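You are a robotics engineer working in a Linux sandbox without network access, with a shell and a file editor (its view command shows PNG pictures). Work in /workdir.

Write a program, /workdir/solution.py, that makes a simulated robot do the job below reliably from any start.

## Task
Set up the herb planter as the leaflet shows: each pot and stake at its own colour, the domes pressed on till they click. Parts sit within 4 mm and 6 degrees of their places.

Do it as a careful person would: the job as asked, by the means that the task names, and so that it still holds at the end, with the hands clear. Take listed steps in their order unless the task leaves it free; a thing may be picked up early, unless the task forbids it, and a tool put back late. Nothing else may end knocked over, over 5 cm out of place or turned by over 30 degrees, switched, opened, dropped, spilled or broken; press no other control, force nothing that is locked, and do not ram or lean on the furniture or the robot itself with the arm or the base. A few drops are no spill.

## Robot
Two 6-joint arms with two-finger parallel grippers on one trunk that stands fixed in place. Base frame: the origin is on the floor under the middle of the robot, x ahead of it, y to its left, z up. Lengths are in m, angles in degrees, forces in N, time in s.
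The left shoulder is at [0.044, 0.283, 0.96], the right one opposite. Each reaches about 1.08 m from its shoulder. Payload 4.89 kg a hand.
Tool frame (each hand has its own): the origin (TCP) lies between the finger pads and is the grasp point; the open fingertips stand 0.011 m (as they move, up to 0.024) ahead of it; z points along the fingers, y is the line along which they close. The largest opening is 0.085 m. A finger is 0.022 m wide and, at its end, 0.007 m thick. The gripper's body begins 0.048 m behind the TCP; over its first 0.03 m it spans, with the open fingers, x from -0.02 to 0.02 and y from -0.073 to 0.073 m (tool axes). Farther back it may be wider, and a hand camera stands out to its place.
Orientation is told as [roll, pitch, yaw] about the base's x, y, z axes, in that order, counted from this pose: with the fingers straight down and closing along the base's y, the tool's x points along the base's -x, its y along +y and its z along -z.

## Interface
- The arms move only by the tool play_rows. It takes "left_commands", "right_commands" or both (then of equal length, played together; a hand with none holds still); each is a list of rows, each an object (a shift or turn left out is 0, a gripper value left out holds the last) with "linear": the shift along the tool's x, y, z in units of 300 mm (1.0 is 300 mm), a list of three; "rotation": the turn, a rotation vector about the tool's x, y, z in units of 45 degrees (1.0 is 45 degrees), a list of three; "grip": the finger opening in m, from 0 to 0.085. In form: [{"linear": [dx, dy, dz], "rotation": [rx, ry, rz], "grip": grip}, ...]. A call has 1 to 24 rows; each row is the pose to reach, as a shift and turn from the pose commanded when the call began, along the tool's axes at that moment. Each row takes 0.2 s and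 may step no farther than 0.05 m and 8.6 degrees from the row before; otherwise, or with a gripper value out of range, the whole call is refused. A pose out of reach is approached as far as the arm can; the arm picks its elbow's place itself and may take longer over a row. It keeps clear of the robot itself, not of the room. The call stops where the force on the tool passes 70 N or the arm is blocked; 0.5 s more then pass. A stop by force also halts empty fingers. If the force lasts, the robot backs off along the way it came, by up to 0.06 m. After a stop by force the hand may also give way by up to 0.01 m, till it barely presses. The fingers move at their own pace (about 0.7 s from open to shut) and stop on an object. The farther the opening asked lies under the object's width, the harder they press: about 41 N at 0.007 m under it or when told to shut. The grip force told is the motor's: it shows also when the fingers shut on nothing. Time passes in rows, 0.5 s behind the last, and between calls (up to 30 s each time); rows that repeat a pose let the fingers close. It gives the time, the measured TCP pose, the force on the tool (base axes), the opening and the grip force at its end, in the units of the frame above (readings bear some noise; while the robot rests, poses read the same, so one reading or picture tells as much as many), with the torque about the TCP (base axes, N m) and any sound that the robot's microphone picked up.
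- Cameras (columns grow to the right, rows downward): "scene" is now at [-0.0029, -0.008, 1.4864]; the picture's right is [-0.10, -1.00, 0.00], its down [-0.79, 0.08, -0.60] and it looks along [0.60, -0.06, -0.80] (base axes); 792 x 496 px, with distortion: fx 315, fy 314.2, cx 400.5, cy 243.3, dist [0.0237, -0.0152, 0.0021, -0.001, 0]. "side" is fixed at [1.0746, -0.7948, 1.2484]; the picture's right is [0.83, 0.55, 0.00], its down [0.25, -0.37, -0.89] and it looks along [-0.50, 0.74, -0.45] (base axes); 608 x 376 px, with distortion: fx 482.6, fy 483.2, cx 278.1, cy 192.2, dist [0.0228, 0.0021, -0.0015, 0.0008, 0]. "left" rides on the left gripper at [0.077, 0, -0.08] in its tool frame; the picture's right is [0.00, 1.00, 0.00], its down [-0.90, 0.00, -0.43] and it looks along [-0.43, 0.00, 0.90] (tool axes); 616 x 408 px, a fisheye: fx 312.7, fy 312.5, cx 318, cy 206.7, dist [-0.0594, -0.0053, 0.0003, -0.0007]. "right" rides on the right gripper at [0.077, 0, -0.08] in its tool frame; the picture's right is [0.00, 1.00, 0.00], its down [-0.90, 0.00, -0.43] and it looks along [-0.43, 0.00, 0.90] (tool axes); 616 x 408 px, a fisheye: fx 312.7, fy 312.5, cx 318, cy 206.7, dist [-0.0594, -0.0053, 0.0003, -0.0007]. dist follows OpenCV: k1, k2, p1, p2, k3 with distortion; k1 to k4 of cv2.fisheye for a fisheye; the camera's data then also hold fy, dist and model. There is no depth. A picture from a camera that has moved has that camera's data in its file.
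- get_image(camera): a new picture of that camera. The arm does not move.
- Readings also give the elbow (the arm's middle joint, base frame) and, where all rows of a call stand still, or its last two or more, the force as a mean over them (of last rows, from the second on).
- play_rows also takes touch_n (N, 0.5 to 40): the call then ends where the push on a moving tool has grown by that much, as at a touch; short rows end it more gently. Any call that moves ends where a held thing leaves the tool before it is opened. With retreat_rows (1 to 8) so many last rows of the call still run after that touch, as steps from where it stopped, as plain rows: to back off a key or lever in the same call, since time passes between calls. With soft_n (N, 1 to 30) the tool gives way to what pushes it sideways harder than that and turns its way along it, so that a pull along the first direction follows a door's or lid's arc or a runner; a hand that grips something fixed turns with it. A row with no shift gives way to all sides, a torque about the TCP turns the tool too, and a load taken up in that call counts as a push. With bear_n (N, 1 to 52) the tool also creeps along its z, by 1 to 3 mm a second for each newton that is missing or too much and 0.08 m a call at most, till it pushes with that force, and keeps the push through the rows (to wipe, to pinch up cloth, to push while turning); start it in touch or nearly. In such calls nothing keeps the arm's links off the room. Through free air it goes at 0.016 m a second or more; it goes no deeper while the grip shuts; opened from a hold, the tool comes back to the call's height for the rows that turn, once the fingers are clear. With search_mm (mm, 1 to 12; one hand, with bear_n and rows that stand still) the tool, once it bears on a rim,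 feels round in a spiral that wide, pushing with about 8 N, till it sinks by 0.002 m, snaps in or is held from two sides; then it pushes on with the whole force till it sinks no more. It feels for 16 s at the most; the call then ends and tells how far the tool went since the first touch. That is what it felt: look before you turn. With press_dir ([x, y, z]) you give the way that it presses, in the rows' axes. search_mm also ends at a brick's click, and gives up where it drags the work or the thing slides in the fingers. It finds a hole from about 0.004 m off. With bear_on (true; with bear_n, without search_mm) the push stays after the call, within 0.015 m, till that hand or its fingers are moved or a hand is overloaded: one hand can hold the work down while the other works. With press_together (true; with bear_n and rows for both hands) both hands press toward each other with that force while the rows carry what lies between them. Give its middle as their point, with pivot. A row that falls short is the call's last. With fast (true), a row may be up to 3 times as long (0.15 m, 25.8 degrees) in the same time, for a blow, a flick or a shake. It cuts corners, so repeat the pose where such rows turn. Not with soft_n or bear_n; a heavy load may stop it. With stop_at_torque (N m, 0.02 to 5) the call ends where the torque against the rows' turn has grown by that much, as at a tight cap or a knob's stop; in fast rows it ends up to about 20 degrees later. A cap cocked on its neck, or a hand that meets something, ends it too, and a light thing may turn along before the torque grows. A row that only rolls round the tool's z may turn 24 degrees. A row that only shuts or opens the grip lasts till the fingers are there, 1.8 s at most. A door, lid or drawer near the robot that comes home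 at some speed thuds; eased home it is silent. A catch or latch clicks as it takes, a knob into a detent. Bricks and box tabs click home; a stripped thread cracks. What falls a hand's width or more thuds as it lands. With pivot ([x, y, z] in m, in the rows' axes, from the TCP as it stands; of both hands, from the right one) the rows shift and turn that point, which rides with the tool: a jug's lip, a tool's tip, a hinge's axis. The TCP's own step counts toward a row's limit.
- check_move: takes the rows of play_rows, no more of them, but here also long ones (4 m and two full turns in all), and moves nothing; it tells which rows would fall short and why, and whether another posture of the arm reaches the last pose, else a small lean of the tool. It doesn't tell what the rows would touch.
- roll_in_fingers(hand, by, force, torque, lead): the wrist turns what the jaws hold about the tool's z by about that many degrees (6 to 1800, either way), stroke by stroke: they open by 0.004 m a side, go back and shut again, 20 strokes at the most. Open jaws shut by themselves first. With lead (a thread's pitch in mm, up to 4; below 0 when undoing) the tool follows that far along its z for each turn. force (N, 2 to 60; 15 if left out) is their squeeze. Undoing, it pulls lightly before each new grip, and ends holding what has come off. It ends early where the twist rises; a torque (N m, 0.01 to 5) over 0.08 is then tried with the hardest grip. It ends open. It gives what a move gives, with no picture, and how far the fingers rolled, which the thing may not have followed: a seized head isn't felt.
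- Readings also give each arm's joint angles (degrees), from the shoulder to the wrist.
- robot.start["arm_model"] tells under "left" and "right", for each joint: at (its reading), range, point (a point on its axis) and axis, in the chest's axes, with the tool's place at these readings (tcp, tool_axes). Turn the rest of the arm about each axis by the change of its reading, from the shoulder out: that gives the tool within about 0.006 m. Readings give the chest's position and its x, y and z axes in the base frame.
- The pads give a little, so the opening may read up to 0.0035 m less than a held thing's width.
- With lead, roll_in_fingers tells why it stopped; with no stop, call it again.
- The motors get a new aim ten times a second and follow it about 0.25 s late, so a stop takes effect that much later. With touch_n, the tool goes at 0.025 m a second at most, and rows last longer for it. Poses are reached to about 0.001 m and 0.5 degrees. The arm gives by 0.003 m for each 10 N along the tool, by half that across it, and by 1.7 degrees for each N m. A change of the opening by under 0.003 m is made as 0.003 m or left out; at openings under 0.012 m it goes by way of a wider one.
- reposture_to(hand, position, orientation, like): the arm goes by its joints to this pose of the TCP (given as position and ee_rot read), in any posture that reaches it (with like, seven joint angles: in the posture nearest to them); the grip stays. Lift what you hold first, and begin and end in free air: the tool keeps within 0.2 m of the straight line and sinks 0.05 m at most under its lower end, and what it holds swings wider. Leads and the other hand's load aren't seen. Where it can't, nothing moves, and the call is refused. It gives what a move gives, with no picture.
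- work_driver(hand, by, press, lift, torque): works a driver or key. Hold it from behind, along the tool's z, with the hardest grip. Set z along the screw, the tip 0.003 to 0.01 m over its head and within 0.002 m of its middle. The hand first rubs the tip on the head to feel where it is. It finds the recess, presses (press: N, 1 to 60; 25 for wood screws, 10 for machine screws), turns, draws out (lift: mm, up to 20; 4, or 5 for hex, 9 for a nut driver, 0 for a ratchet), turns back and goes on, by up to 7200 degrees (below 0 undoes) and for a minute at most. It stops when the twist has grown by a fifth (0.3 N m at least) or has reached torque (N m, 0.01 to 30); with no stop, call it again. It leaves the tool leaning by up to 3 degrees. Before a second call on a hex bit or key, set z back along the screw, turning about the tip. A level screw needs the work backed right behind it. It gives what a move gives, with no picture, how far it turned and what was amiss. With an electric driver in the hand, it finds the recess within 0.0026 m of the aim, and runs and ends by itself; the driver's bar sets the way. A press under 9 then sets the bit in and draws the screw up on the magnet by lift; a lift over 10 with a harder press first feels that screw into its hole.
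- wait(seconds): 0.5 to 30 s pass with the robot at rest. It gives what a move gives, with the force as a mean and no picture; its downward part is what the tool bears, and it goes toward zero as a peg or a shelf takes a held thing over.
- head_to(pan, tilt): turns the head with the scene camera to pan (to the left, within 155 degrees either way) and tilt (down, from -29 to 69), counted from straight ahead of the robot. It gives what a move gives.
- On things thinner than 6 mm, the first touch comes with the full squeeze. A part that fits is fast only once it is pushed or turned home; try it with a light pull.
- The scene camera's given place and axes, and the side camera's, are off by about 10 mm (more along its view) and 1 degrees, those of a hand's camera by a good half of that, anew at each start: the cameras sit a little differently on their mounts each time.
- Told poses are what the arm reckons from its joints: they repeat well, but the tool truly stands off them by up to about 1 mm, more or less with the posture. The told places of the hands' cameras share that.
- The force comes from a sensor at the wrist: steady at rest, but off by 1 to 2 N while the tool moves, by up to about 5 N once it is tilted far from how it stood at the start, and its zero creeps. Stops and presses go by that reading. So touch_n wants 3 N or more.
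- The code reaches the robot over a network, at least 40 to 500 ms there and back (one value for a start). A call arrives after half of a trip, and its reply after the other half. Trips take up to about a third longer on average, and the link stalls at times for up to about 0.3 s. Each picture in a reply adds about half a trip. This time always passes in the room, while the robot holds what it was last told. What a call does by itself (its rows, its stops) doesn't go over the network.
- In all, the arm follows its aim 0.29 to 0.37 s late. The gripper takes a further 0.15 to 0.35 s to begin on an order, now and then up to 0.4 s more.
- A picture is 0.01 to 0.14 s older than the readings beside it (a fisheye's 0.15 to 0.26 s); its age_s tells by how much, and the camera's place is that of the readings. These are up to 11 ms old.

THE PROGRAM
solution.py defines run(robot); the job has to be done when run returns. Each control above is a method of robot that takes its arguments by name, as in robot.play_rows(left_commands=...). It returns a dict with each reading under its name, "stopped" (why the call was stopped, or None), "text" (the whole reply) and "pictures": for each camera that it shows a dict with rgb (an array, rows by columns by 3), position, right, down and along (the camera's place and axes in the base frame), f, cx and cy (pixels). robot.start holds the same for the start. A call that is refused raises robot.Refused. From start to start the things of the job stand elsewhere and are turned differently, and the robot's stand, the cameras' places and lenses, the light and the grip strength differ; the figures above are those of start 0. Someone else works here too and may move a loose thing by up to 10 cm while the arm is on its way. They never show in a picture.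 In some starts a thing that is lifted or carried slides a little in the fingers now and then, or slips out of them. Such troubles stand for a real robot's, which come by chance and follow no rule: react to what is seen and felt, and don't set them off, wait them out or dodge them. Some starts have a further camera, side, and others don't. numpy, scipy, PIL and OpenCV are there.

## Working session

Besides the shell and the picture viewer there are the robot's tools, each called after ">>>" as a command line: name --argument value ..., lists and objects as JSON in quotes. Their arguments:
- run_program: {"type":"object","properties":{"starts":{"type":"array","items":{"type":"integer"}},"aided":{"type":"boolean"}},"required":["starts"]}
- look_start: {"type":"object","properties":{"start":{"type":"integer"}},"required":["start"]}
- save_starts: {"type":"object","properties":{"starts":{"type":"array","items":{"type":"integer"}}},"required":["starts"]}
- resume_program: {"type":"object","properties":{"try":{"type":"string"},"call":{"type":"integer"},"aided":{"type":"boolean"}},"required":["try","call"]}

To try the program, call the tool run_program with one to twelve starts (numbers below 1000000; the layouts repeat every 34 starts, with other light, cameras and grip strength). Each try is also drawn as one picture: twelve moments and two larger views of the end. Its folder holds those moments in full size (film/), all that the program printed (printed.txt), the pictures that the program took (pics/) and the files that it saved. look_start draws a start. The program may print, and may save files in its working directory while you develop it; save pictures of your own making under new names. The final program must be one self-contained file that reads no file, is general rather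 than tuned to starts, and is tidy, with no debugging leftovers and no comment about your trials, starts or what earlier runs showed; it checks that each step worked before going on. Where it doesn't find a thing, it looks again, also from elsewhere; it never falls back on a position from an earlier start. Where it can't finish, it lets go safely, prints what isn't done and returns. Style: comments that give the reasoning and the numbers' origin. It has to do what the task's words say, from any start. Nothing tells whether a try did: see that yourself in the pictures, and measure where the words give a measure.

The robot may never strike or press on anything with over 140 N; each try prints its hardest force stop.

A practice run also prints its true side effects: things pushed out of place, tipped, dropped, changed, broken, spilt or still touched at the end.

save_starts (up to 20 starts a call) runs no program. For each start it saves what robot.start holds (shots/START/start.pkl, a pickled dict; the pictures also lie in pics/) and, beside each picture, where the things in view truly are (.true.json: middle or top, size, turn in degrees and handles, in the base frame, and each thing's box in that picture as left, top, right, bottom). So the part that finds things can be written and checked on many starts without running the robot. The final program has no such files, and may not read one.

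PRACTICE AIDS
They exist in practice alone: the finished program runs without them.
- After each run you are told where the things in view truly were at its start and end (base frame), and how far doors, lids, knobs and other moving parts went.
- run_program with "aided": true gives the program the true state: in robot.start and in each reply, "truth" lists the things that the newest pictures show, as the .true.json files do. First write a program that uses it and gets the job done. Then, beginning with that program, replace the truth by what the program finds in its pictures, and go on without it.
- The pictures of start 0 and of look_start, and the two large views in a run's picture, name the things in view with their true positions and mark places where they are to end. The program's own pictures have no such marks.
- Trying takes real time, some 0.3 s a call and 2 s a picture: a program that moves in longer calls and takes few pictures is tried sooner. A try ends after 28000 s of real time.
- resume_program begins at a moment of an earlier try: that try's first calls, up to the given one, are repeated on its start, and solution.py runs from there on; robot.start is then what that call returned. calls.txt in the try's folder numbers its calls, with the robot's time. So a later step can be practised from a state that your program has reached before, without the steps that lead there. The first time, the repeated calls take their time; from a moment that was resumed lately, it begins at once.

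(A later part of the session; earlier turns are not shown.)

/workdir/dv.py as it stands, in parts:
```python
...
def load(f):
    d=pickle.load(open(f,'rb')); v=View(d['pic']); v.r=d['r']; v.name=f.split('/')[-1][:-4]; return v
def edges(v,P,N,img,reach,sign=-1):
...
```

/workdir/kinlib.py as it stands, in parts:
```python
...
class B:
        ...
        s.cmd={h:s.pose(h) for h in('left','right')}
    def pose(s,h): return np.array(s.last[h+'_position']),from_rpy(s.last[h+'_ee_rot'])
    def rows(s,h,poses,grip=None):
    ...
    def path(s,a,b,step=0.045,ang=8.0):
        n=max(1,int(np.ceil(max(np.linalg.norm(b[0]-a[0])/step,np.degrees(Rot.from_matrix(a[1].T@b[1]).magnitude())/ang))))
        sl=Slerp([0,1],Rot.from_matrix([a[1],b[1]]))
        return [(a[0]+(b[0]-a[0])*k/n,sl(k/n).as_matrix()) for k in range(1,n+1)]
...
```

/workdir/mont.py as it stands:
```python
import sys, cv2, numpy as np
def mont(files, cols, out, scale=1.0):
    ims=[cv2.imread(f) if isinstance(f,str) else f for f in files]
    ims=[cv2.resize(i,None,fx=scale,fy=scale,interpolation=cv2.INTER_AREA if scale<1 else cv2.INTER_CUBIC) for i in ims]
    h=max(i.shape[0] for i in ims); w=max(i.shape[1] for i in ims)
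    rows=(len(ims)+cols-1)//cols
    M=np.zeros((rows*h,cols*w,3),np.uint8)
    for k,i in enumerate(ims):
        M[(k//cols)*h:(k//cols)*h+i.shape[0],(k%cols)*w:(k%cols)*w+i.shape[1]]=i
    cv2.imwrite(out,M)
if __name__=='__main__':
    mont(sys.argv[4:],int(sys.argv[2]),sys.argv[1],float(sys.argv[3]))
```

View /workdir/v/a.png

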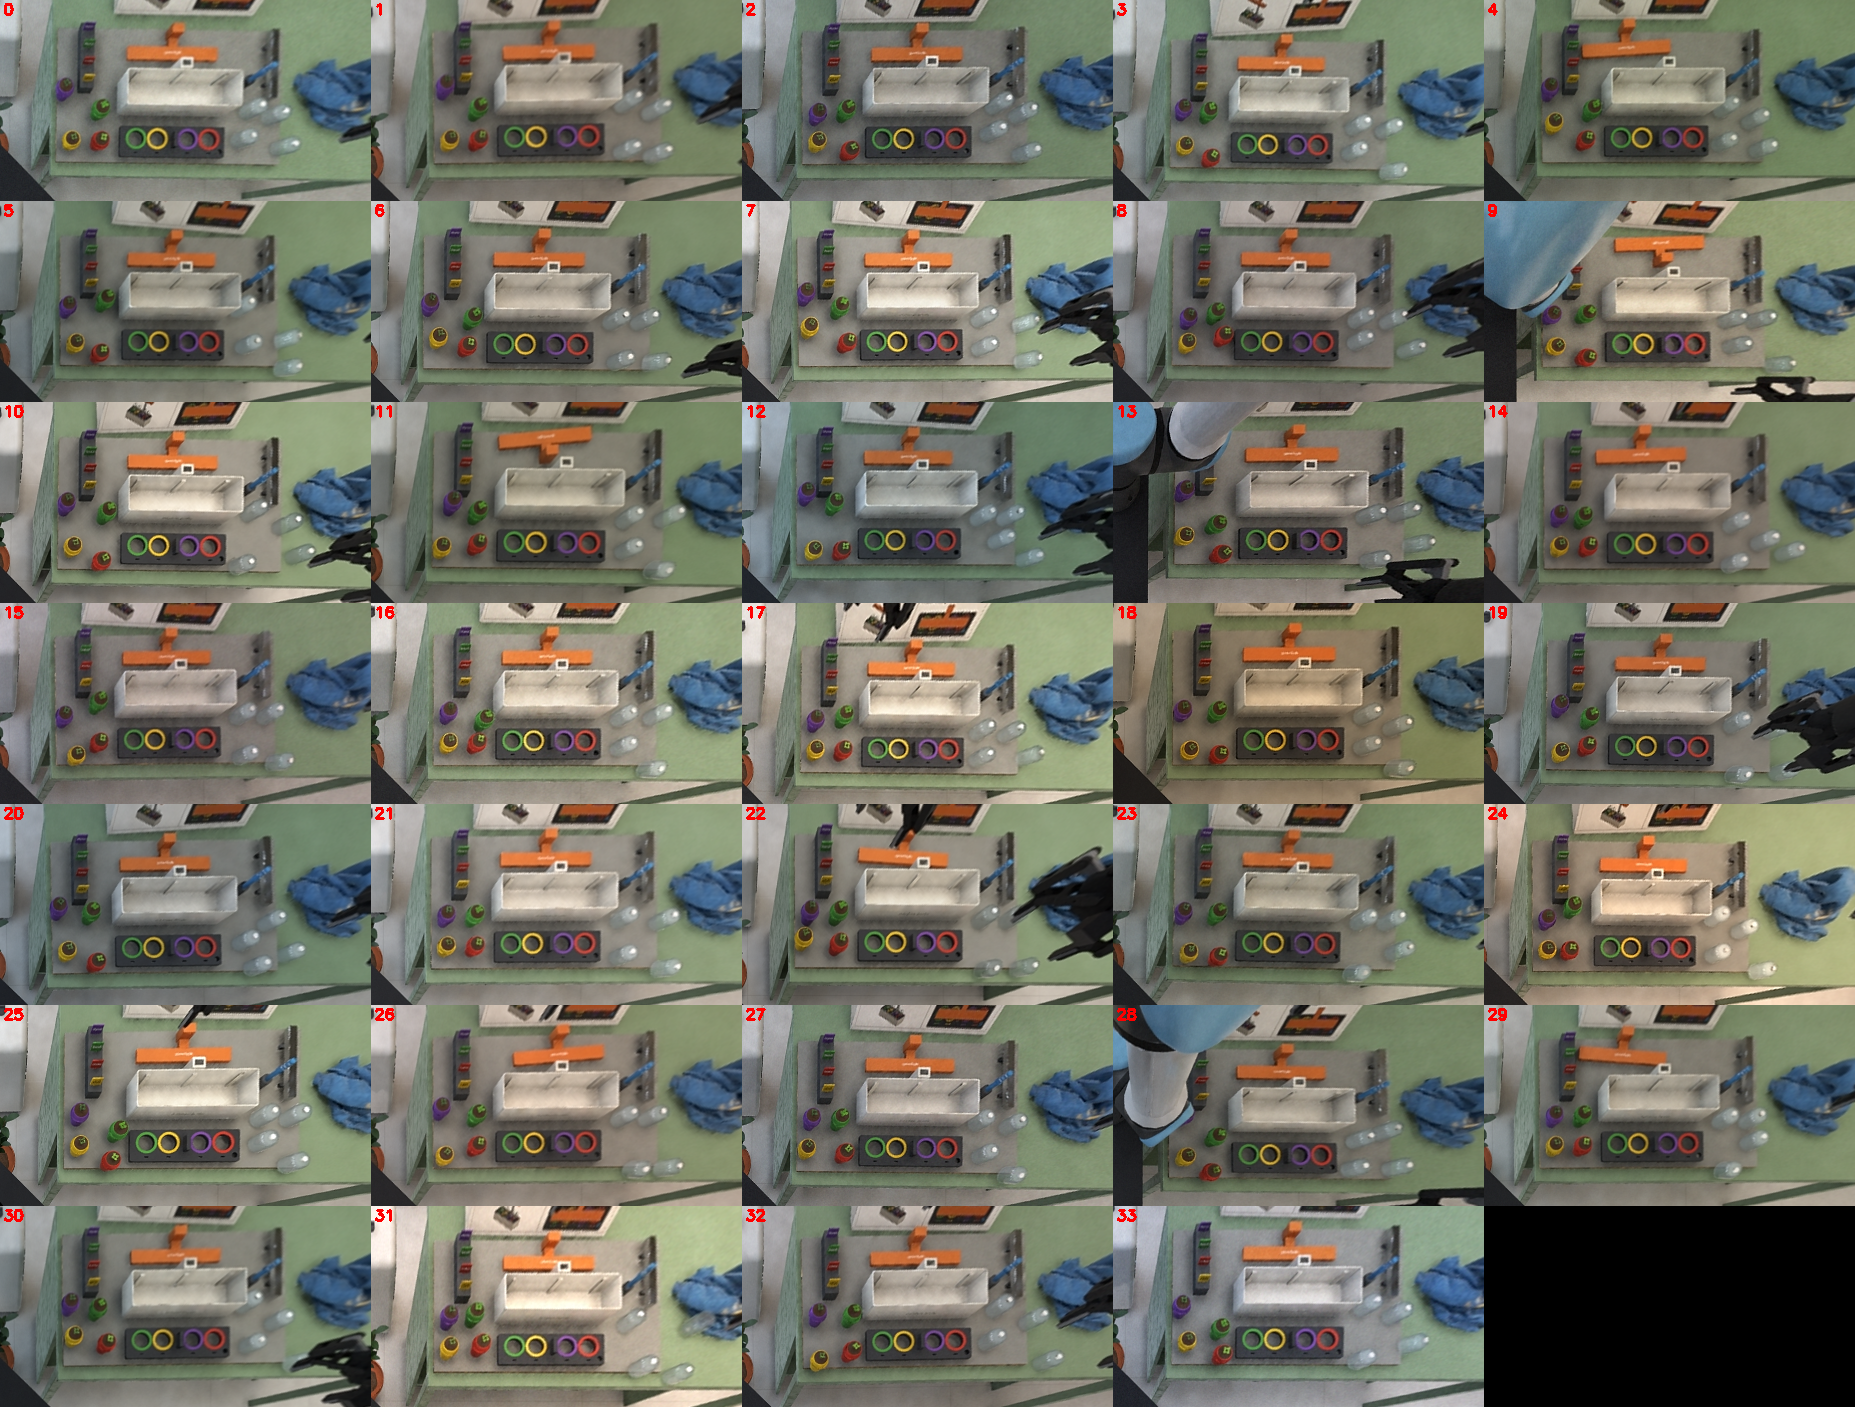

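```bash
mkdir -p /workdir/src /workdir/old; cd /workdir; mv e[1-8].py t[1-4].py kinlib.py old/; cat > src/a_geom.py <<'EOF'
"""Sets up the herb planter in the leaflet's order: deck, pots, domes, stakes, gauge, mast, lamp.

Lengths are in mm and angles in degrees; poses are 4x4 matrices. Only the Arm class talks to
the robot in its own units. The sizes of the parts were measured on the kit; where they lie is
found in the pictures each time.
"""
import itertools

import cv2
import numpy as np
from scipy import ndimage
from scipy.spatial import ConvexHull
from scipy.spatial.transform import Rotation

# ---------------------------------------------------------------------------------- geometry

X, Y, Z = np.eye(3)
norm, inv = np.linalg.norm, np.linalg.inv


def pose(position=(0, 0, 0), axes=np.eye(3)):
    T = np.eye(4)
    T[:3, :3], T[:3, 3] = axes, position
    return T


def shift(x=0, y=0, z=0):
    return pose((x, y, z))


def turn(axis, degrees=1.0):
    return pose(axes=Rotation.from_rotvec(np.multiply(axis, degrees), degrees=True).as_matrix())


def step(six):
    """A small move, given as a shift and a rotation vector."""
    return pose(six[:3]) @ turn(six[3:])


def rotvec(T):
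    return Rotation.from_matrix(T[:3, :3]).as_rotvec(degrees=True)


def apply(T, points):
    return np.asarray(points, float) @ T[:3, :3].T + T[:3, 3]


def unit(v):
    return v / (norm(v, axis=-1, keepdims=True) + 1e-12)


def angle(a, b):
    return np.degrees(np.arccos(np.clip(unit(a) @ unit(b), -1, 1)))


def heading(T):
    return np.degrees(np.arctan2(T[1, 0], T[0, 0]))


def level(T):
    """The same place and heading, standing upright."""
    return pose(T[:3, 3]) @ turn(Z, heading(T))


# The tool with its fingers straight down, closing along y; its camera is then on the -x side.
DOWN = turn(Y, 180)


class Solid:
    """A convex piece of a thing: its bounding planes, and its edges cut into short bits.

    tone is the direction in RGB in which the piece differs from what lies round it, if known.
    """

    def __init__(self, corners, tone=(0, 0, 0), opaque=True):
        corners = np.array(corners, float)
        hull = ConvexHull(corners)
        normals = hull.equations[:, :3]
        self.planes, self.opaque = np.unique(hull.equations.round(5), axis=0), opaque
        self.centre = corners.mean(0)
        self.radius = norm(corners - self.centre, axis=1).max()
        bits = []
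        for face, neighbours in enumerate(hull.neighbors):
            for k, other in enumerate(neighbours):
                if other > face and normals[face] @ normals[other] < 0.9999:
                    a, b = corners[np.delete(hull.simplices[face], k)]
                    n = int(np.ceil(norm(b - a) / 6))
                    bits += [(a + (b - a) * (i + 0.5) / n, (b - a) / n, normals[face],
                              normals[other], tone) for i in range(n)]
        self.bits = np.array(bits, float)

    def distance(self, points):
        """Never more than the true distance of each point; below zero inside."""
        return (points @ self.planes[:, :3].T + self.planes[:, 3]).max(1)

    def hides(self, points, eye, grow):
        """Whether the solid, grown by so much, lies between each point and the eye."""
        outside = points @ self.planes[:, :3].T + self.planes[:, 3] - grow
        rate = (eye - points) @ self.planes[:, :3].T + 1e-9
        cross = -outside / rate
        enter = np.where(rate < 0, cross, 0).max(1).clip(0)
        return enter < np.where(rate > 0, cross, 1).min(1).clip(None, 1)


def box(xs, ys, zs, **look):
    return Solid(list(itertools.product(xs, ys, zs)), **look)


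def circle(r, x=0, y=0, z=0, sides=36):
    a = np.linspace(0, 2 * np.pi, sides, endpoint=False)
    r = r * (1 + (np.pi / sides) ** 2 / 4)  # edge middles and corners then err equally
    return np.c_[x + r * np.cos(a), y + r * np.sin(a), z + 0 * a]


def oblong(width, depth, x=0, y=0, z=0):
    return np.array([(x + i * width / 2, y + j * depth / 2, z) for i in (-1, 1) for j in (-1, 1)])


def lathe(profile, sides=36, **look):
    """A round piece from its (radius, height) pairs."""
    return Solid(np.concatenate([circle(r, z=z, sides=sides) for r, z in profile]), **look)


def mark(outline, tone):
    """A printed patch or the mouth of a hole: only its outline shows, and only from above."""
    return Solid(np.r_[outline, [outline.mean(0) - Z]], tone, opaque=False)


class Shape:
    def __init__(self, *solids):
        self.solids = solids
        self.bits = np.concatenate([s.bits for s in solids])
        self.points = self.bits[:, 0]
        self.centre = (self.points.min(0) + self.points.max(0)) / 2
        self.radius = norm(self.points - self.centre, axis=1).max()

    def distance(self, points):
        return np.min([s.distance(points) for s in self.solids], 0)

    def hides(self, points, eye, grow):
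        hidden = np.zeros(len(points), bool)
        for s in self.solids:
            if s.opaque:
                hidden |= s.hides(points, eye, grow)
        return hidden


EOF
cat > src/b_parts.py <<'EOF'
# ----------------------------------------------------------------------------------- the kit

def chroma(*rgb):
    return unit(np.array(rgb, float) - np.mean(rgb))


LIGHT = unit(np.ones(3))
TONE = {"green": chroma(50, 140, 45), "yellow": chroma(225, 180, 35),
        "purple": chroma(110, 55, 160), "red": chroma(200, 45, 40),
        "blue": chroma(45, 110, 175), "orange": chroma(225, 110, 45)}

# Deck frame: the middle of its top, x along the rings, y away from the stakes' slots.
RING_X = {"green": -108, "yellow": -45, "purple": 45, "red": 108}
RING_Y, SLOT_Y, GAUGE_XY = 8, -33, (141, -28)
DECK = Shape(
    box((-155, 155), (-45, 45), (-10, 0), tone=-LIGHT),
    box((-6, 6), (-18, 26), (0, 18)),
    mark(circle(7.5, *GAUGE_XY, sides=16), -LIGHT),
    *[mark(oblong(11, 3.6, x, SLOT_Y), -LIGHT) for x in RING_X.values()],
    *[mark(circle(r, x, RING_Y), sign * TONE[colour])
      for colour, x in RING_X.items() for r, sign in ((30.5, 1), (23, -1))])

# Tank frame: the middle of its rim, y toward the mast's socket.
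SOCKET_Y = 64.3
TANK = Shape(
    box((-159, 159), (-50, 50), (-65, 0), tone=LIGHT),
    mark(oblong(312, 94), -LIGHT),
    box((-17.25, 17.25), (50, SOCKET_Y + 14.25), (-65, 4), tone=LIGHT),
    mark(oblong(22.8, 14.8, 0, SOCKET_Y, 4), -LIGHT))


# The other parts' frames: the middle of the foot, z up as the part stands in the planter.
def pot_shape(tone):
    return Shape(lathe([(16, 0), (22, 36)], tone=tone), lathe([(26, 36), (26, 41)], tone=tone),
                 lathe([(22, 41), (22, 52)], tone=tone), mark(circle(19.5, z=52), -tone))


def stake_shape(tone):
    return Shape(box((-5, 5), (-1.5, 1.5), (0, 30), tone=tone),
                 box((-15, 15), (-1.5, 1.5), (30, 56), tone=tone))


DOME = Shape(lathe([(25.3, 0), (25.3, 30), (24, 35.5), (20.5, 39.5), (15, 41.5)], opaque=False),
             lathe([(7, 41), (7, 47)], sides=20, tone=LIGHT))
GAUGE = Shape(lathe([(7, 0), (7, 89)], sides=20, tone=TONE["blue"]),
              lathe([(9.5, 55), (9.5, 59)], sides=20, tone=TONE["blue"]))
MAST = Shape(box((-11, 11), (-7, 7), (0, 200)))
LAMP = Shape(box((-17, 17), (-13, 13), (0, 34), tone=TONE["orange"]),
             box((-14, 14), (-38, -13), (0, 12), tone=TONE["orange"]),
             box((-135, 135), (-74.7, -36.7), (0, 12), tone=TONE["orange"]))


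# ------------------------------------------------------------------------------- the gripper

def fingertip(opening):
    """How far the tips stand ahead of the TCP: 11 mm open, 24 mm shut, on 57.5 mm links."""
    return np.sqrt(57.5 ** 2 - (opening / 2 - 5.5) ** 2) - 33


@functools.lru_cache(None)
def gripper(opening):
    """The hand's shape in the tool frame: fingers, links, body and camera."""
    pad, tip = opening / 2, fingertip(opening)
    solids = [box((-20, 20), (-73, 73), (-90, -48)), lathe([(40, -200), (40, -85)], sides=12),
              box((-55, 98), (-25, 25), (-125, -78), opaque=False)]
    finger = [(0, 0), (7, 0), (13.5, 8), (13.5, 38), (0, 38)]  # (off the pad, behind the tip)
    link = [(0, 36), (14, 24), (32, 40), (73 - pad, tip + 48), (12 - pad, tip + 48)]
    for side in (-1, 1):
        for outline, half in ((finger, 11), (link, 19)):
            solids.append(Solid([(x, side * (pad + y), tip - z)
                                 for x in (-half, half) for y, z in outline]))
    return Shape(*solids)


EOF
sed -i 's/^import itertools/import functools\nimport itertools/' src/a_geom.py
cat > src/c_vision.py <<'EOF'
# ------------------------------------------------------------------------------------ seeing

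class View:
    """A picture with its camera. A hand camera's pose is corrected by its arm's mount."""

    def __init__(self, picture, arm=None, opening=85):
        self.rgb = picture["rgb"].astype(np.float32)
        axes = np.c_[picture["right"], picture["down"], picture["along"]]
        self.told = pose(np.multiply(picture["position"], 1000),
                         Rotation.from_matrix(axes).as_matrix())
        self.focal = np.array([picture["f"], picture.get("fy", picture["f"])])
        self.middle = np.array([picture["cx"], picture["cy"]])
        self.dist = np.r_[picture.get("dist", []), np.zeros(5)]
        self.fisheye = picture.get("model") == "fisheye"
        self.arm, self.opening = arm, int(round(opening))

    @property
    def camera(self):
        return self.told @ self.arm.mount if self.arm else self.told

    def pixels(self, q):
        """The pixels of points that are given in the camera's frame (OpenCV's lens models)."""
        k = self.dist
        if self.fisheye:
            r = np.hypot(q[..., 0], q[..., 1]) + 1e-9
            t = np.arctan2(r, q[..., 2])
            xy = q[..., :2] * (t * np.polyval([k[3], k[2], k[1], k[0], 1], t * t) / r)[..., None]
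        else:
            x, y = np.moveaxis(q[..., :2] / q[..., 2:].clip(1), -1, 0).clip(-2, 2)
            r2 = x * x + y * y
            g = np.polyval([k[4], k[1], k[0], 1], r2)
            xy = np.stack([x * g + 2 * k[2] * x * y + k[3] * (r2 + 2 * x * x),
                           y * g + k[2] * (r2 + 2 * y * y) + 2 * k[3] * x * y], -1)
        return xy * self.focal + self.middle

    def project(self, points):
        return self.pixels(apply(inv(self.camera), points))

    def inside(self, px):
        ok = ((px > 4) & (px < np.array(self.rgb.shape[1::-1]) - 5)).all(-1)
        # A fisheye's picture goes dark about 305 px from its middle.
        return ok & (norm(px - self.middle, axis=-1) < 295) if self.fisheye else ok

    def sample(self, px):
        grid = px.reshape(len(px), -1, 2).astype(np.float32)
        out = cv2.remap(self.rgb, grid, None, cv2.INTER_LINEAR, borderMode=cv2.BORDER_REPLICATE)
        return out.reshape(px.shape[:-1] + (3,))

    def sees(self, points, others=()):
        """Whether points are in the picture and not behind the fingers or the other things."""
        ok = self.inside(self.project(points))
        if self.arm:
            others = [*others, (gripper(self.opening), self.told @ inv(CAMERA))]
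        eye = self.camera[:3, 3]
        for shape, T in others:
            back = inv(T)
            ok[ok] = ~shape.hides(apply(back, points[ok]), apply(back, eye), 1.0)
        return ok


# The hand camera in the tool frame, as the robot tells it.
CAMERA = shift(77, 0, -79.5) @ turn(Y, -25.48) @ turn(Z, 90)


def outline(view, shape, T, others):
    """The bits of a shape's edges that should show in a view: outlines and sharp creases."""
    eye = apply(inv(T), view.camera[:3, 3])
    middle, _, n1, n2, _ = shape.bits.transpose(1, 0, 2)
    front1, front2 = (((eye - middle) * n).sum(1) > 0 for n in (n1, n2))
    rim = front1 != front2
    keep = rim | front1 & ((n1 * n2).sum(1) < 0.5)
    bits = shape.bits[keep]
    bits[~rim[keep], 4] = 0
    bits = bits[~shape.hides(bits[:, 0], eye, -0.2)]
    return bits[view.sees(apply(T, bits[:, 0]), others)]


def edge_peaks(view, bits, T, reach):
    """Looks across each bit for colour steps. Gives its pixel, its normal, and the offsets
    and strengths (0 to 1, lessened for bits under 6 px long) of the strongest steps."""
    middle, along, n1, n2, tone = bits.transpose(1, 0, 2)
    px = view.project(apply(T, middle))
    along = view.project(apply(T, middle + along / 2)) - view.project(apply(T, middle - along / 2))
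    normal = unit(along)[:, ::-1] * (1, -1)
    outward = view.project(apply(T, middle + unit(n1 + n2) * 0.1)) - px
    normal *= np.where((normal * outward).sum(1) < 0, -1, 1)[:, None]
    offsets = np.arange(-reach - 2, reach + 2.1, 0.5)
    lines = px[:, None] + offsets[:, None] * normal[:, None]
    profile = np.mean([view.sample(lines + along[:, None] * f) for f in (-.4, -.2, 0, .2, .4)], 0)
    slope = 2 * ndimage.gaussian_filter1d(profile, 1.5, axis=1, order=1, mode="nearest")
    slope = np.where(tone.any(1)[:, None], -(slope * tone[:, None]).sum(2), norm(slope, axis=2))
    before, here, after = slope[:, 3:-5], slope[:, 4:-4], slope[:, 5:-3]
    height = np.where((here > before) & (here >= after), here - 1, 0).clip(0)  # 1: the grain
    exact = offsets[4:-4] + (after - before) / (4 * (2 * here - before - after).clip(1e-6))
    best = np.argsort(-height, 1)[:, :2 + int(reach) // 4]
    height, exact = (np.take_along_axis(a, best, 1) for a in (height, exact))
    return px, normal, exact.clip(-reach, reach), height / (height + 6), (norm(along, axis=1) / 6).clip(0, 1)


class Fit:
    """Moves a shape till its edges lie on the colour steps in the views.

    spread tells how far the guess may be off, along and about the axes of the frame pivot.
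    With mount_spread the camera's mount is fitted as well. The results are pose, mount,
    and support: for each view, how much of the expected edges is there (0 to 1).
    """

    def __init__(self, views, shape, guess, spread, pivot=None, others=(), mount_spread=(0,) * 6):
        self.views, self.shape, self.guess, self.others = views, shape, guess, others
        self.pivot = guess @ pose(shape.centre) if pivot is None else pivot
        spread = np.r_[spread, mount_spread]
        self.basis = np.diag(spread)[spread > 0]
        x = np.zeros(len(self.basis))
        for wide in (True, False, False):
            x = self.improve(x, wide)
        self.pose, self.mount = self.placed(x)

    def placed(self, x):
        move = x @ self.basis
        return self.pivot @ step(move[:6]) @ inv(self.pivot) @ self.guess, step(move[6:])

    def improve(self, x, wide):
        places = [self.placed(x + d) for d in np.r_[[0 * x], np.eye(len(x)) * 0.01]]
        rows = []
        for k, view in enumerate(self.views):
            poses = [view.camera @ inv(view.camera @ mount) @ T for T, mount in places]
            bits = outline(view, self.shape, poses[0], self.others)
            if len(bits) > 2:
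                px = np.array([view.project(apply(T, bits[:, 0])) for T in poses])
                rows.append((k, bits, poses[0], (px[1:] - px[0]) / 0.01))
        self.support, self.seen = np.zeros((2, len(self.views)))
        if not rows:
            return x
        # The first search reaches as far as twice the spread carries the edges.
        carry = np.median(np.concatenate([norm(r[3], axis=0).max(1) for r in rows]))
        reach = np.clip(2 * carry, 4, 40).round() if wide else 3
        found = []
        for k, bits, T, motion in rows:
            _, normal, offset, strength, size = edge_peaks(self.views[k], bits, T, reach)
            found.append(((motion * normal).sum(2).T, offset, strength * size[:, None], size,
                          np.full(len(bits), k)))
        J, offset, strength, size, index = map(np.concatenate, zip(*found))
        # Each try is drawn toward the steps near it, by a pull that narrows to 0.7 px.
        tries = np.random.default_rng(0).normal(size=(48 if wide else 1, len(x)))
        tries[0] = 0
        for width in np.geomspace(max(reach / 5, 1.2), 0.7, 12 if wide else 6):
            near = strength * np.exp(-0.5 * ((offset - (tries @ J.T)[..., None]) / width) ** 2)
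            weight, target = near.max(2), offset[np.arange(len(J)), near.argmax(2)]
            weight /= 2 * width ** 2
            A = (J.T * weight[:, None]) @ J + np.eye(len(x))
            tries = np.linalg.solve(A, ((weight * target) @ J - x)[..., None])[..., 0]
        match = near.max(2)
        best = np.argmax(match.sum(1) - ((x + tries) ** 2).sum(1))
        self.seen = np.bincount(index, size, len(self.views))
        self.support = np.bincount(index, match[best], len(self.views)) / self.seen.clip(1)
        return x + tries[best]


EOF
cat > dev.py <<'EOF'
import glob,pickle,json,time,os
src=''.join(open(f).read() for f in sorted(glob.glob('/workdir/src/[a-y]_*.py')))
exec(compile(src,'sol','exec'))
from mont import mont
np.set_printoptions(suppress=True,precision=2,linewidth=170)
class FA:
    def __init__(s,m=None): s.mount=np.eye(4) if m is None else m
def draw(v,shape,T,others=(),zoom=4,pad=14,size=None,lines=True):
    b=outline(v,shape,T,others); c=v.project(apply(T,shape.points))
    ok=v.inside(c); c=c[ok] if ok.any() else np.array([[300,200.]])
    lo=np.maximum(c.min(0)-pad,0).astype(int); hi=np.minimum(c.max(0)+pad,v.rgb.shape[1::-1]).astype(int)
    if size: zoom=size/max(hi-lo)
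    im=cv2.resize(v.rgb[lo[1]:hi[1],lo[0]:hi[0],::-1].astype(np.uint8),None,fx=zoom,fy=zoom,interpolation=cv2.INTER_CUBIC)
    if lines:
        for m,a in zip(b[:,0],b[:,1]):
            p=((v.project(apply(T,[m-a*.2,m+a*.2]))-lo+.5)*zoom-.5)*16
            cv2.line(im,tuple(p[0].astype(int)),tuple(p[1].astype(int)),(255,255,0),1,cv2.LINE_AA,4)
    return im
K2=shift(575,-125,0)@turn(Z,-45)
def show(T,K=K2):
    L=inv(K)@T; return f'{L[:3,3]} r{rotvec(L)}'
A2={'left':FA(),'right':FA()}
def L(n,run='005_start2',h=None,op=85):
    d=pickle.load(open(f'runs/{run}/{n}.pkl','rb'))
    h=h or ('right' if n[:4] in('calR','gaug','mast','dome') else 'left')
    v=View(d['pic'],A2[h],op); v.name=n; return v
EOF
cat > t1.py <<'EOF'
from dev import *
for h,c in(('right','R'),('left','L')):
    V=[L(f.split('/')[-1][:-4]) for f in sorted(glob.glob(f'runs/005_start2/cal{c}*.pkl'))]
    t=time.time()
    f=Fit(V,DECK,K2@shift(3,2,771),(4,4,4,.3,.3,1),mount_spread=(4,4,4,.6,.6,.6))
    print(time.time()-t,show(f.pose),f.mount[:3,3],rotvec(f.mount),f.support)
    A2[h].mount=f.mount
    f=Fit(V,DECK,f.pose,(1,1,1,.3,.3,1),mount_spread=(2,2,2,.3,.3,.3)); A2[h].mount=A2[h].mount@f.mount
    print(time.time()-t,show(f.pose),A2[h].mount[:3,3],rotvec(A2[h].mount),f.support)
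x=np.load('cal2.npy'); print(x[:3]*1e3,np.degrees(x[3:6]),x[6:9]*1e3,np.degrees(x[9:12]))
pickle.dump({h:A2[h].mount for h in A2},open('m2.pkl','wb'))
mont([draw(V[0],DECK,f.pose,size=1500),draw(V[5],DECK,f.pose,size=1000)],1,'v/a.png')
EOF
python3 t1.py
```

```text
0.8427791595458984 [  0.32  -0.05 768.76] r[ 0.36  0.   -0.09] [-4.24  1.02 -4.66] [-0.11 -0.37  0.61] [0.57 0.6  0.55 0.66 0.55 0.58 0.58 0.6  0.63 0.64 0.57]
1.5543885231018066 [  0.32  -0.05 768.77] r[ 0.42 -0.   -0.09] [-4.24  1.02 -4.66] [-0.11 -0.37  0.61] [0.57 0.6  0.55 0.66 0.55 0.58 0.58 0.61 0.64 0.64 0.57]
0.6678802967071533 [  0.46  -0.16 768.29] r[ 0.4   0.01 -0.01] [-5.2   1.38 -3.29] [ 0.08 -0.18  0.51] [0.58 0.58 0.53 0.63 0.57 0.54 0.58 0.61 0.6  0.58]
1.219285011291504 [  0.46  -0.17 768.3 ] r[ 0.48  0.   -0.01] [-5.2   1.38 -3.31] [ 0.07 -0.18  0.51] [0.58 0.58 0.54 0.63 0.57 0.54 0.58 0.62 0.6  0.58]
[-4.47  0.68 -4.47] [-0.17 -0.32  0.58] [-5.25  1.4  -3.46] [ 0.05 -0.16  0.54]
```

View /workdir/v/a.png

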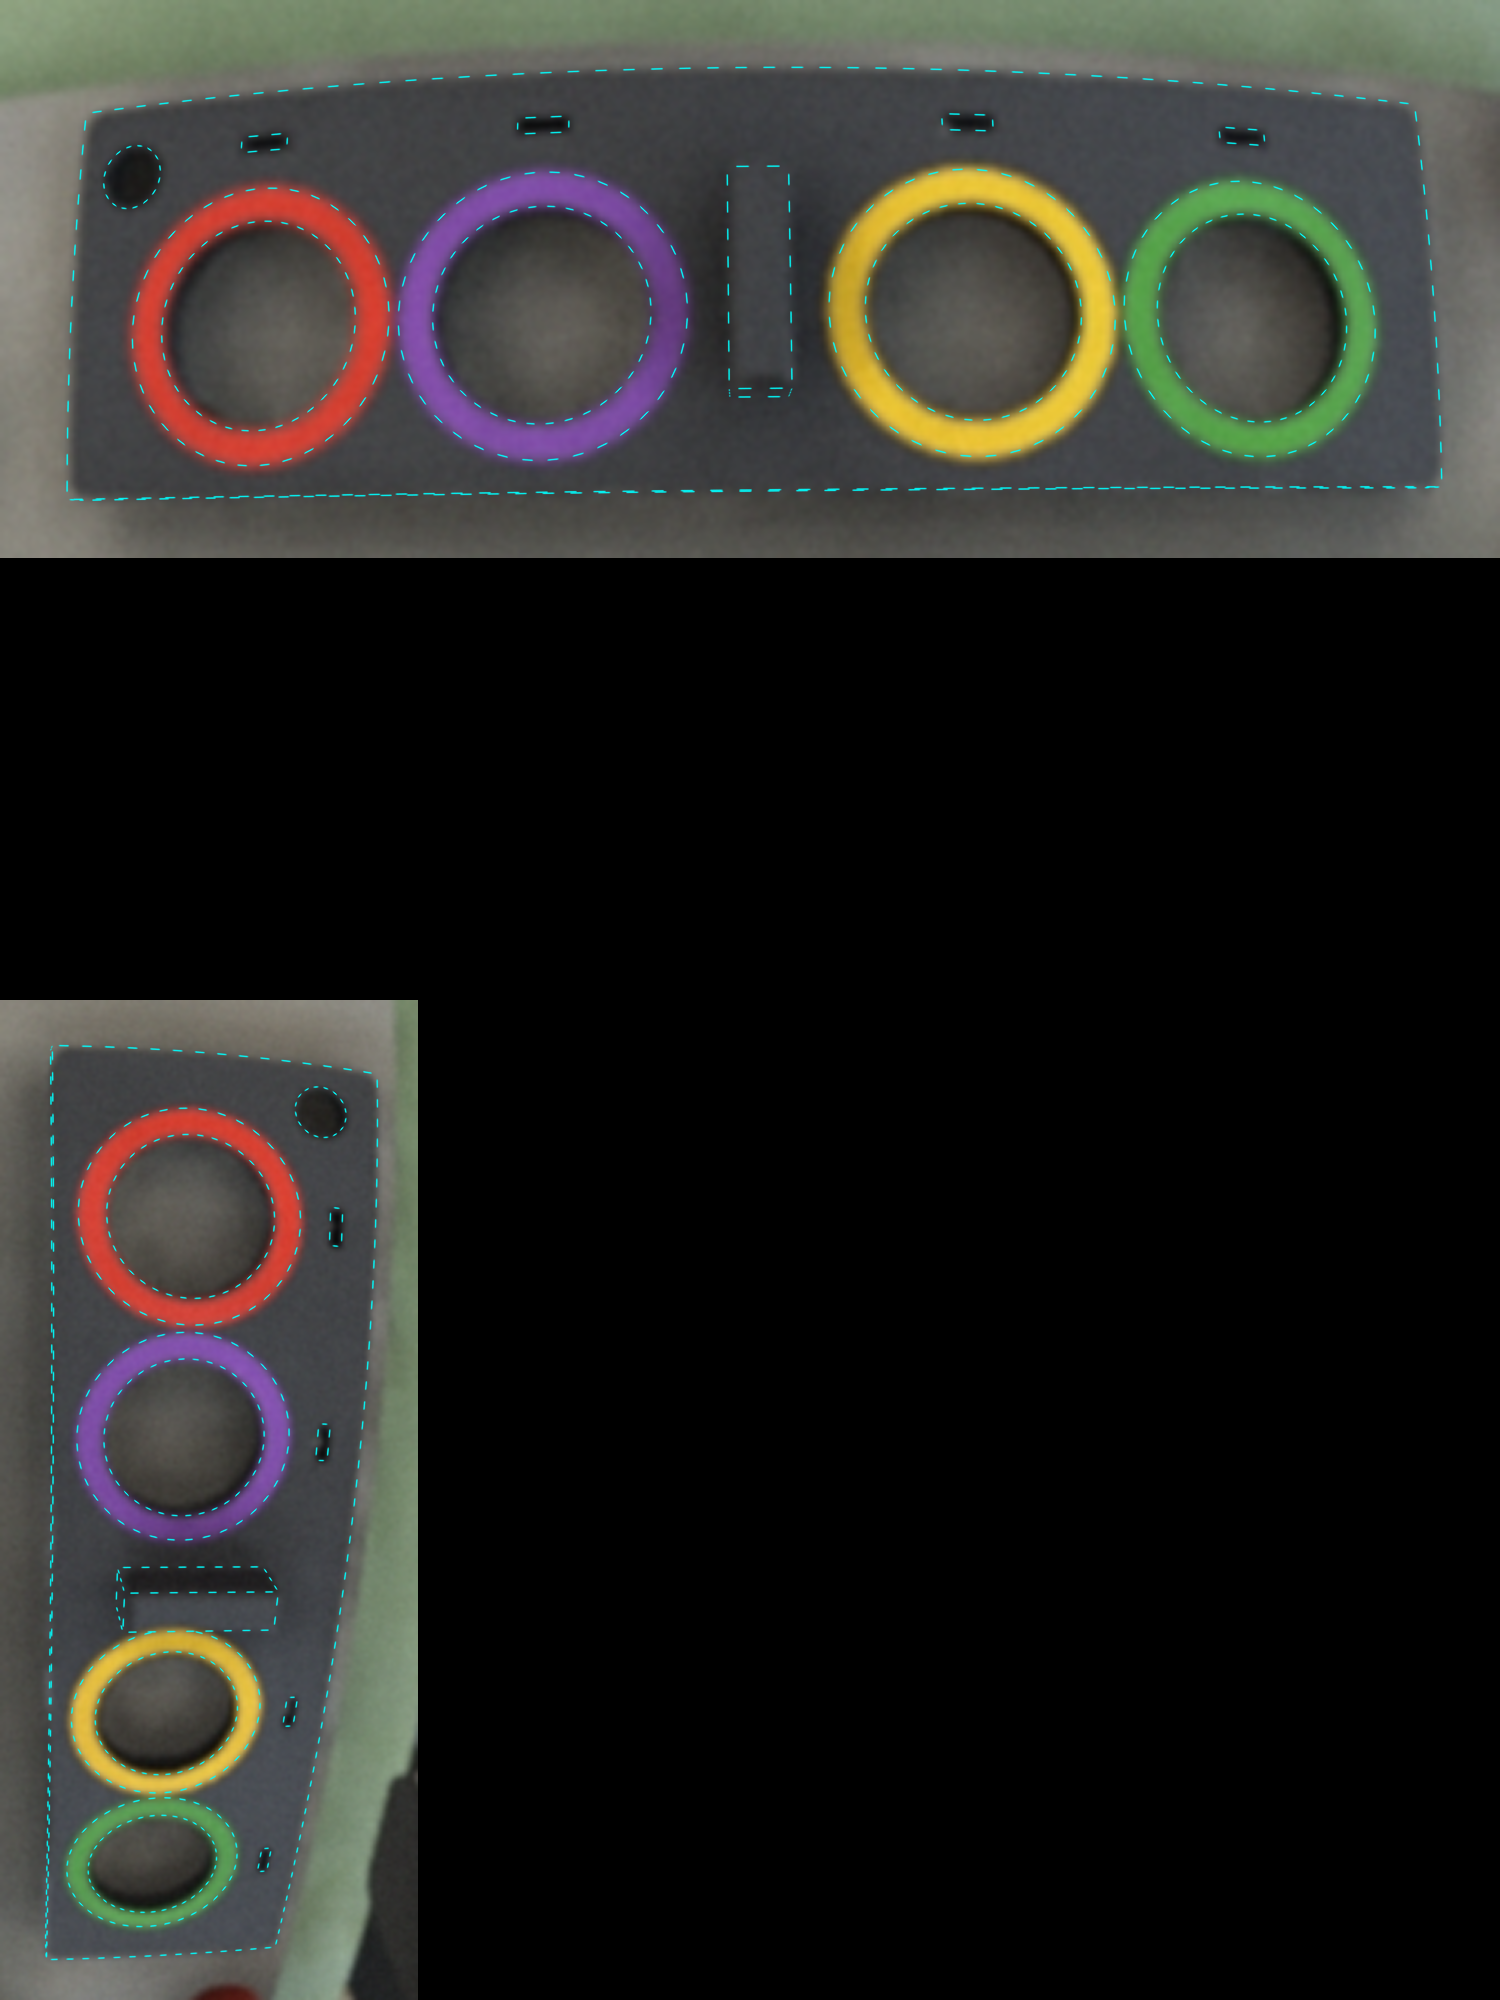

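```bash
cd /workdir; cat >> dev.py <<'EOF'
if os.path.exists('/workdir/m2.pkl'):
    for h,m in pickle.load(open('/workdir/m2.pkl','rb')).items(): A2[h].mount=m
EOF
cat > t2.py <<'EOF'
from dev import *
ims=[]
def go(names,shape,g,sp=(3,3,3,2,2,2),k=3,size=450):
    V=[L(n) if isinstance(n,str) else n for n in names]; t=time.time()
    f=Fit(V,shape,K2@g,sp); print(names[0],f'{time.time()-t:.2f}',show(f.pose),f.support)
    for v in V[:k]: ims.append(draw(v,shape,f.pose,size=size))
go(['pot1','pot2','pot3'],pot_shape(TONE['yellow']),shift(-304,-8,751),(3,3,3,2,2,0),k=2)
go(['st1','st2','st3'],stake_shape(TONE['yellow']),shift(-260,167,751),k=2)
go(['gauge0','gauge1','gauge2','mast1'],GAUGE,shift(222,182,751),(3,3,3,2,2,0),k=4)
go(['dome1','dome2','dome3','dome4'],DOME,shift(316,-35,751),(3,3,3,5,5,0),k=4)
go(['mast1','mast2','gauge1'],MAST,shift(295,331,766)@turn(X,90),k=2)
go(['lamp1','sock1','sock0'],LAMP,shift(0,320,751),k=2)
mont(ims,4,'v/a.png'); ims=[]
go(['sock0','sock1','sock2','calL0','calL5'],TANK,shift(0,132,816),size=900,k=4)
mont(ims,2,'v/b.png')
EOF
python3 t2.py
```

```text
pot1 0.07 [-304.96   -9.09  750.85] r[-2.32  0.72 -0.  ] [0.45 0.18 0.17]
st1 0.03 [-258.78  167.32  750.61] r[-0.04 -0.65 -0.26] [0.44 0.39 0.4 ]
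gauge0 0.06 [222.68 181.97 750.15] r[ 0.12 -0.18 -0.  ] [0.42 0.36 0.35 0.23]
dome1 0.07 [316.62 -34.61 751.1 ] r[-0.54 -0.11  0.  ] [0.44 0.37 0.29 0.47]
mast1 0.07 [296.26 332.65 764.51] r[89.64 -2.81  2.52] [0.45 0.49 0.37]
lamp1 0.06 [  0.55 319.72 749.63] r[ 0.72  0.31 -0.02] [0.44 0.4  0.33]
sock0 0.24 [  0.34 131.61 815.39] r[ 0.37  0.1  -0.02] [0.48 0.39 0.53 0.48 0.48]
```

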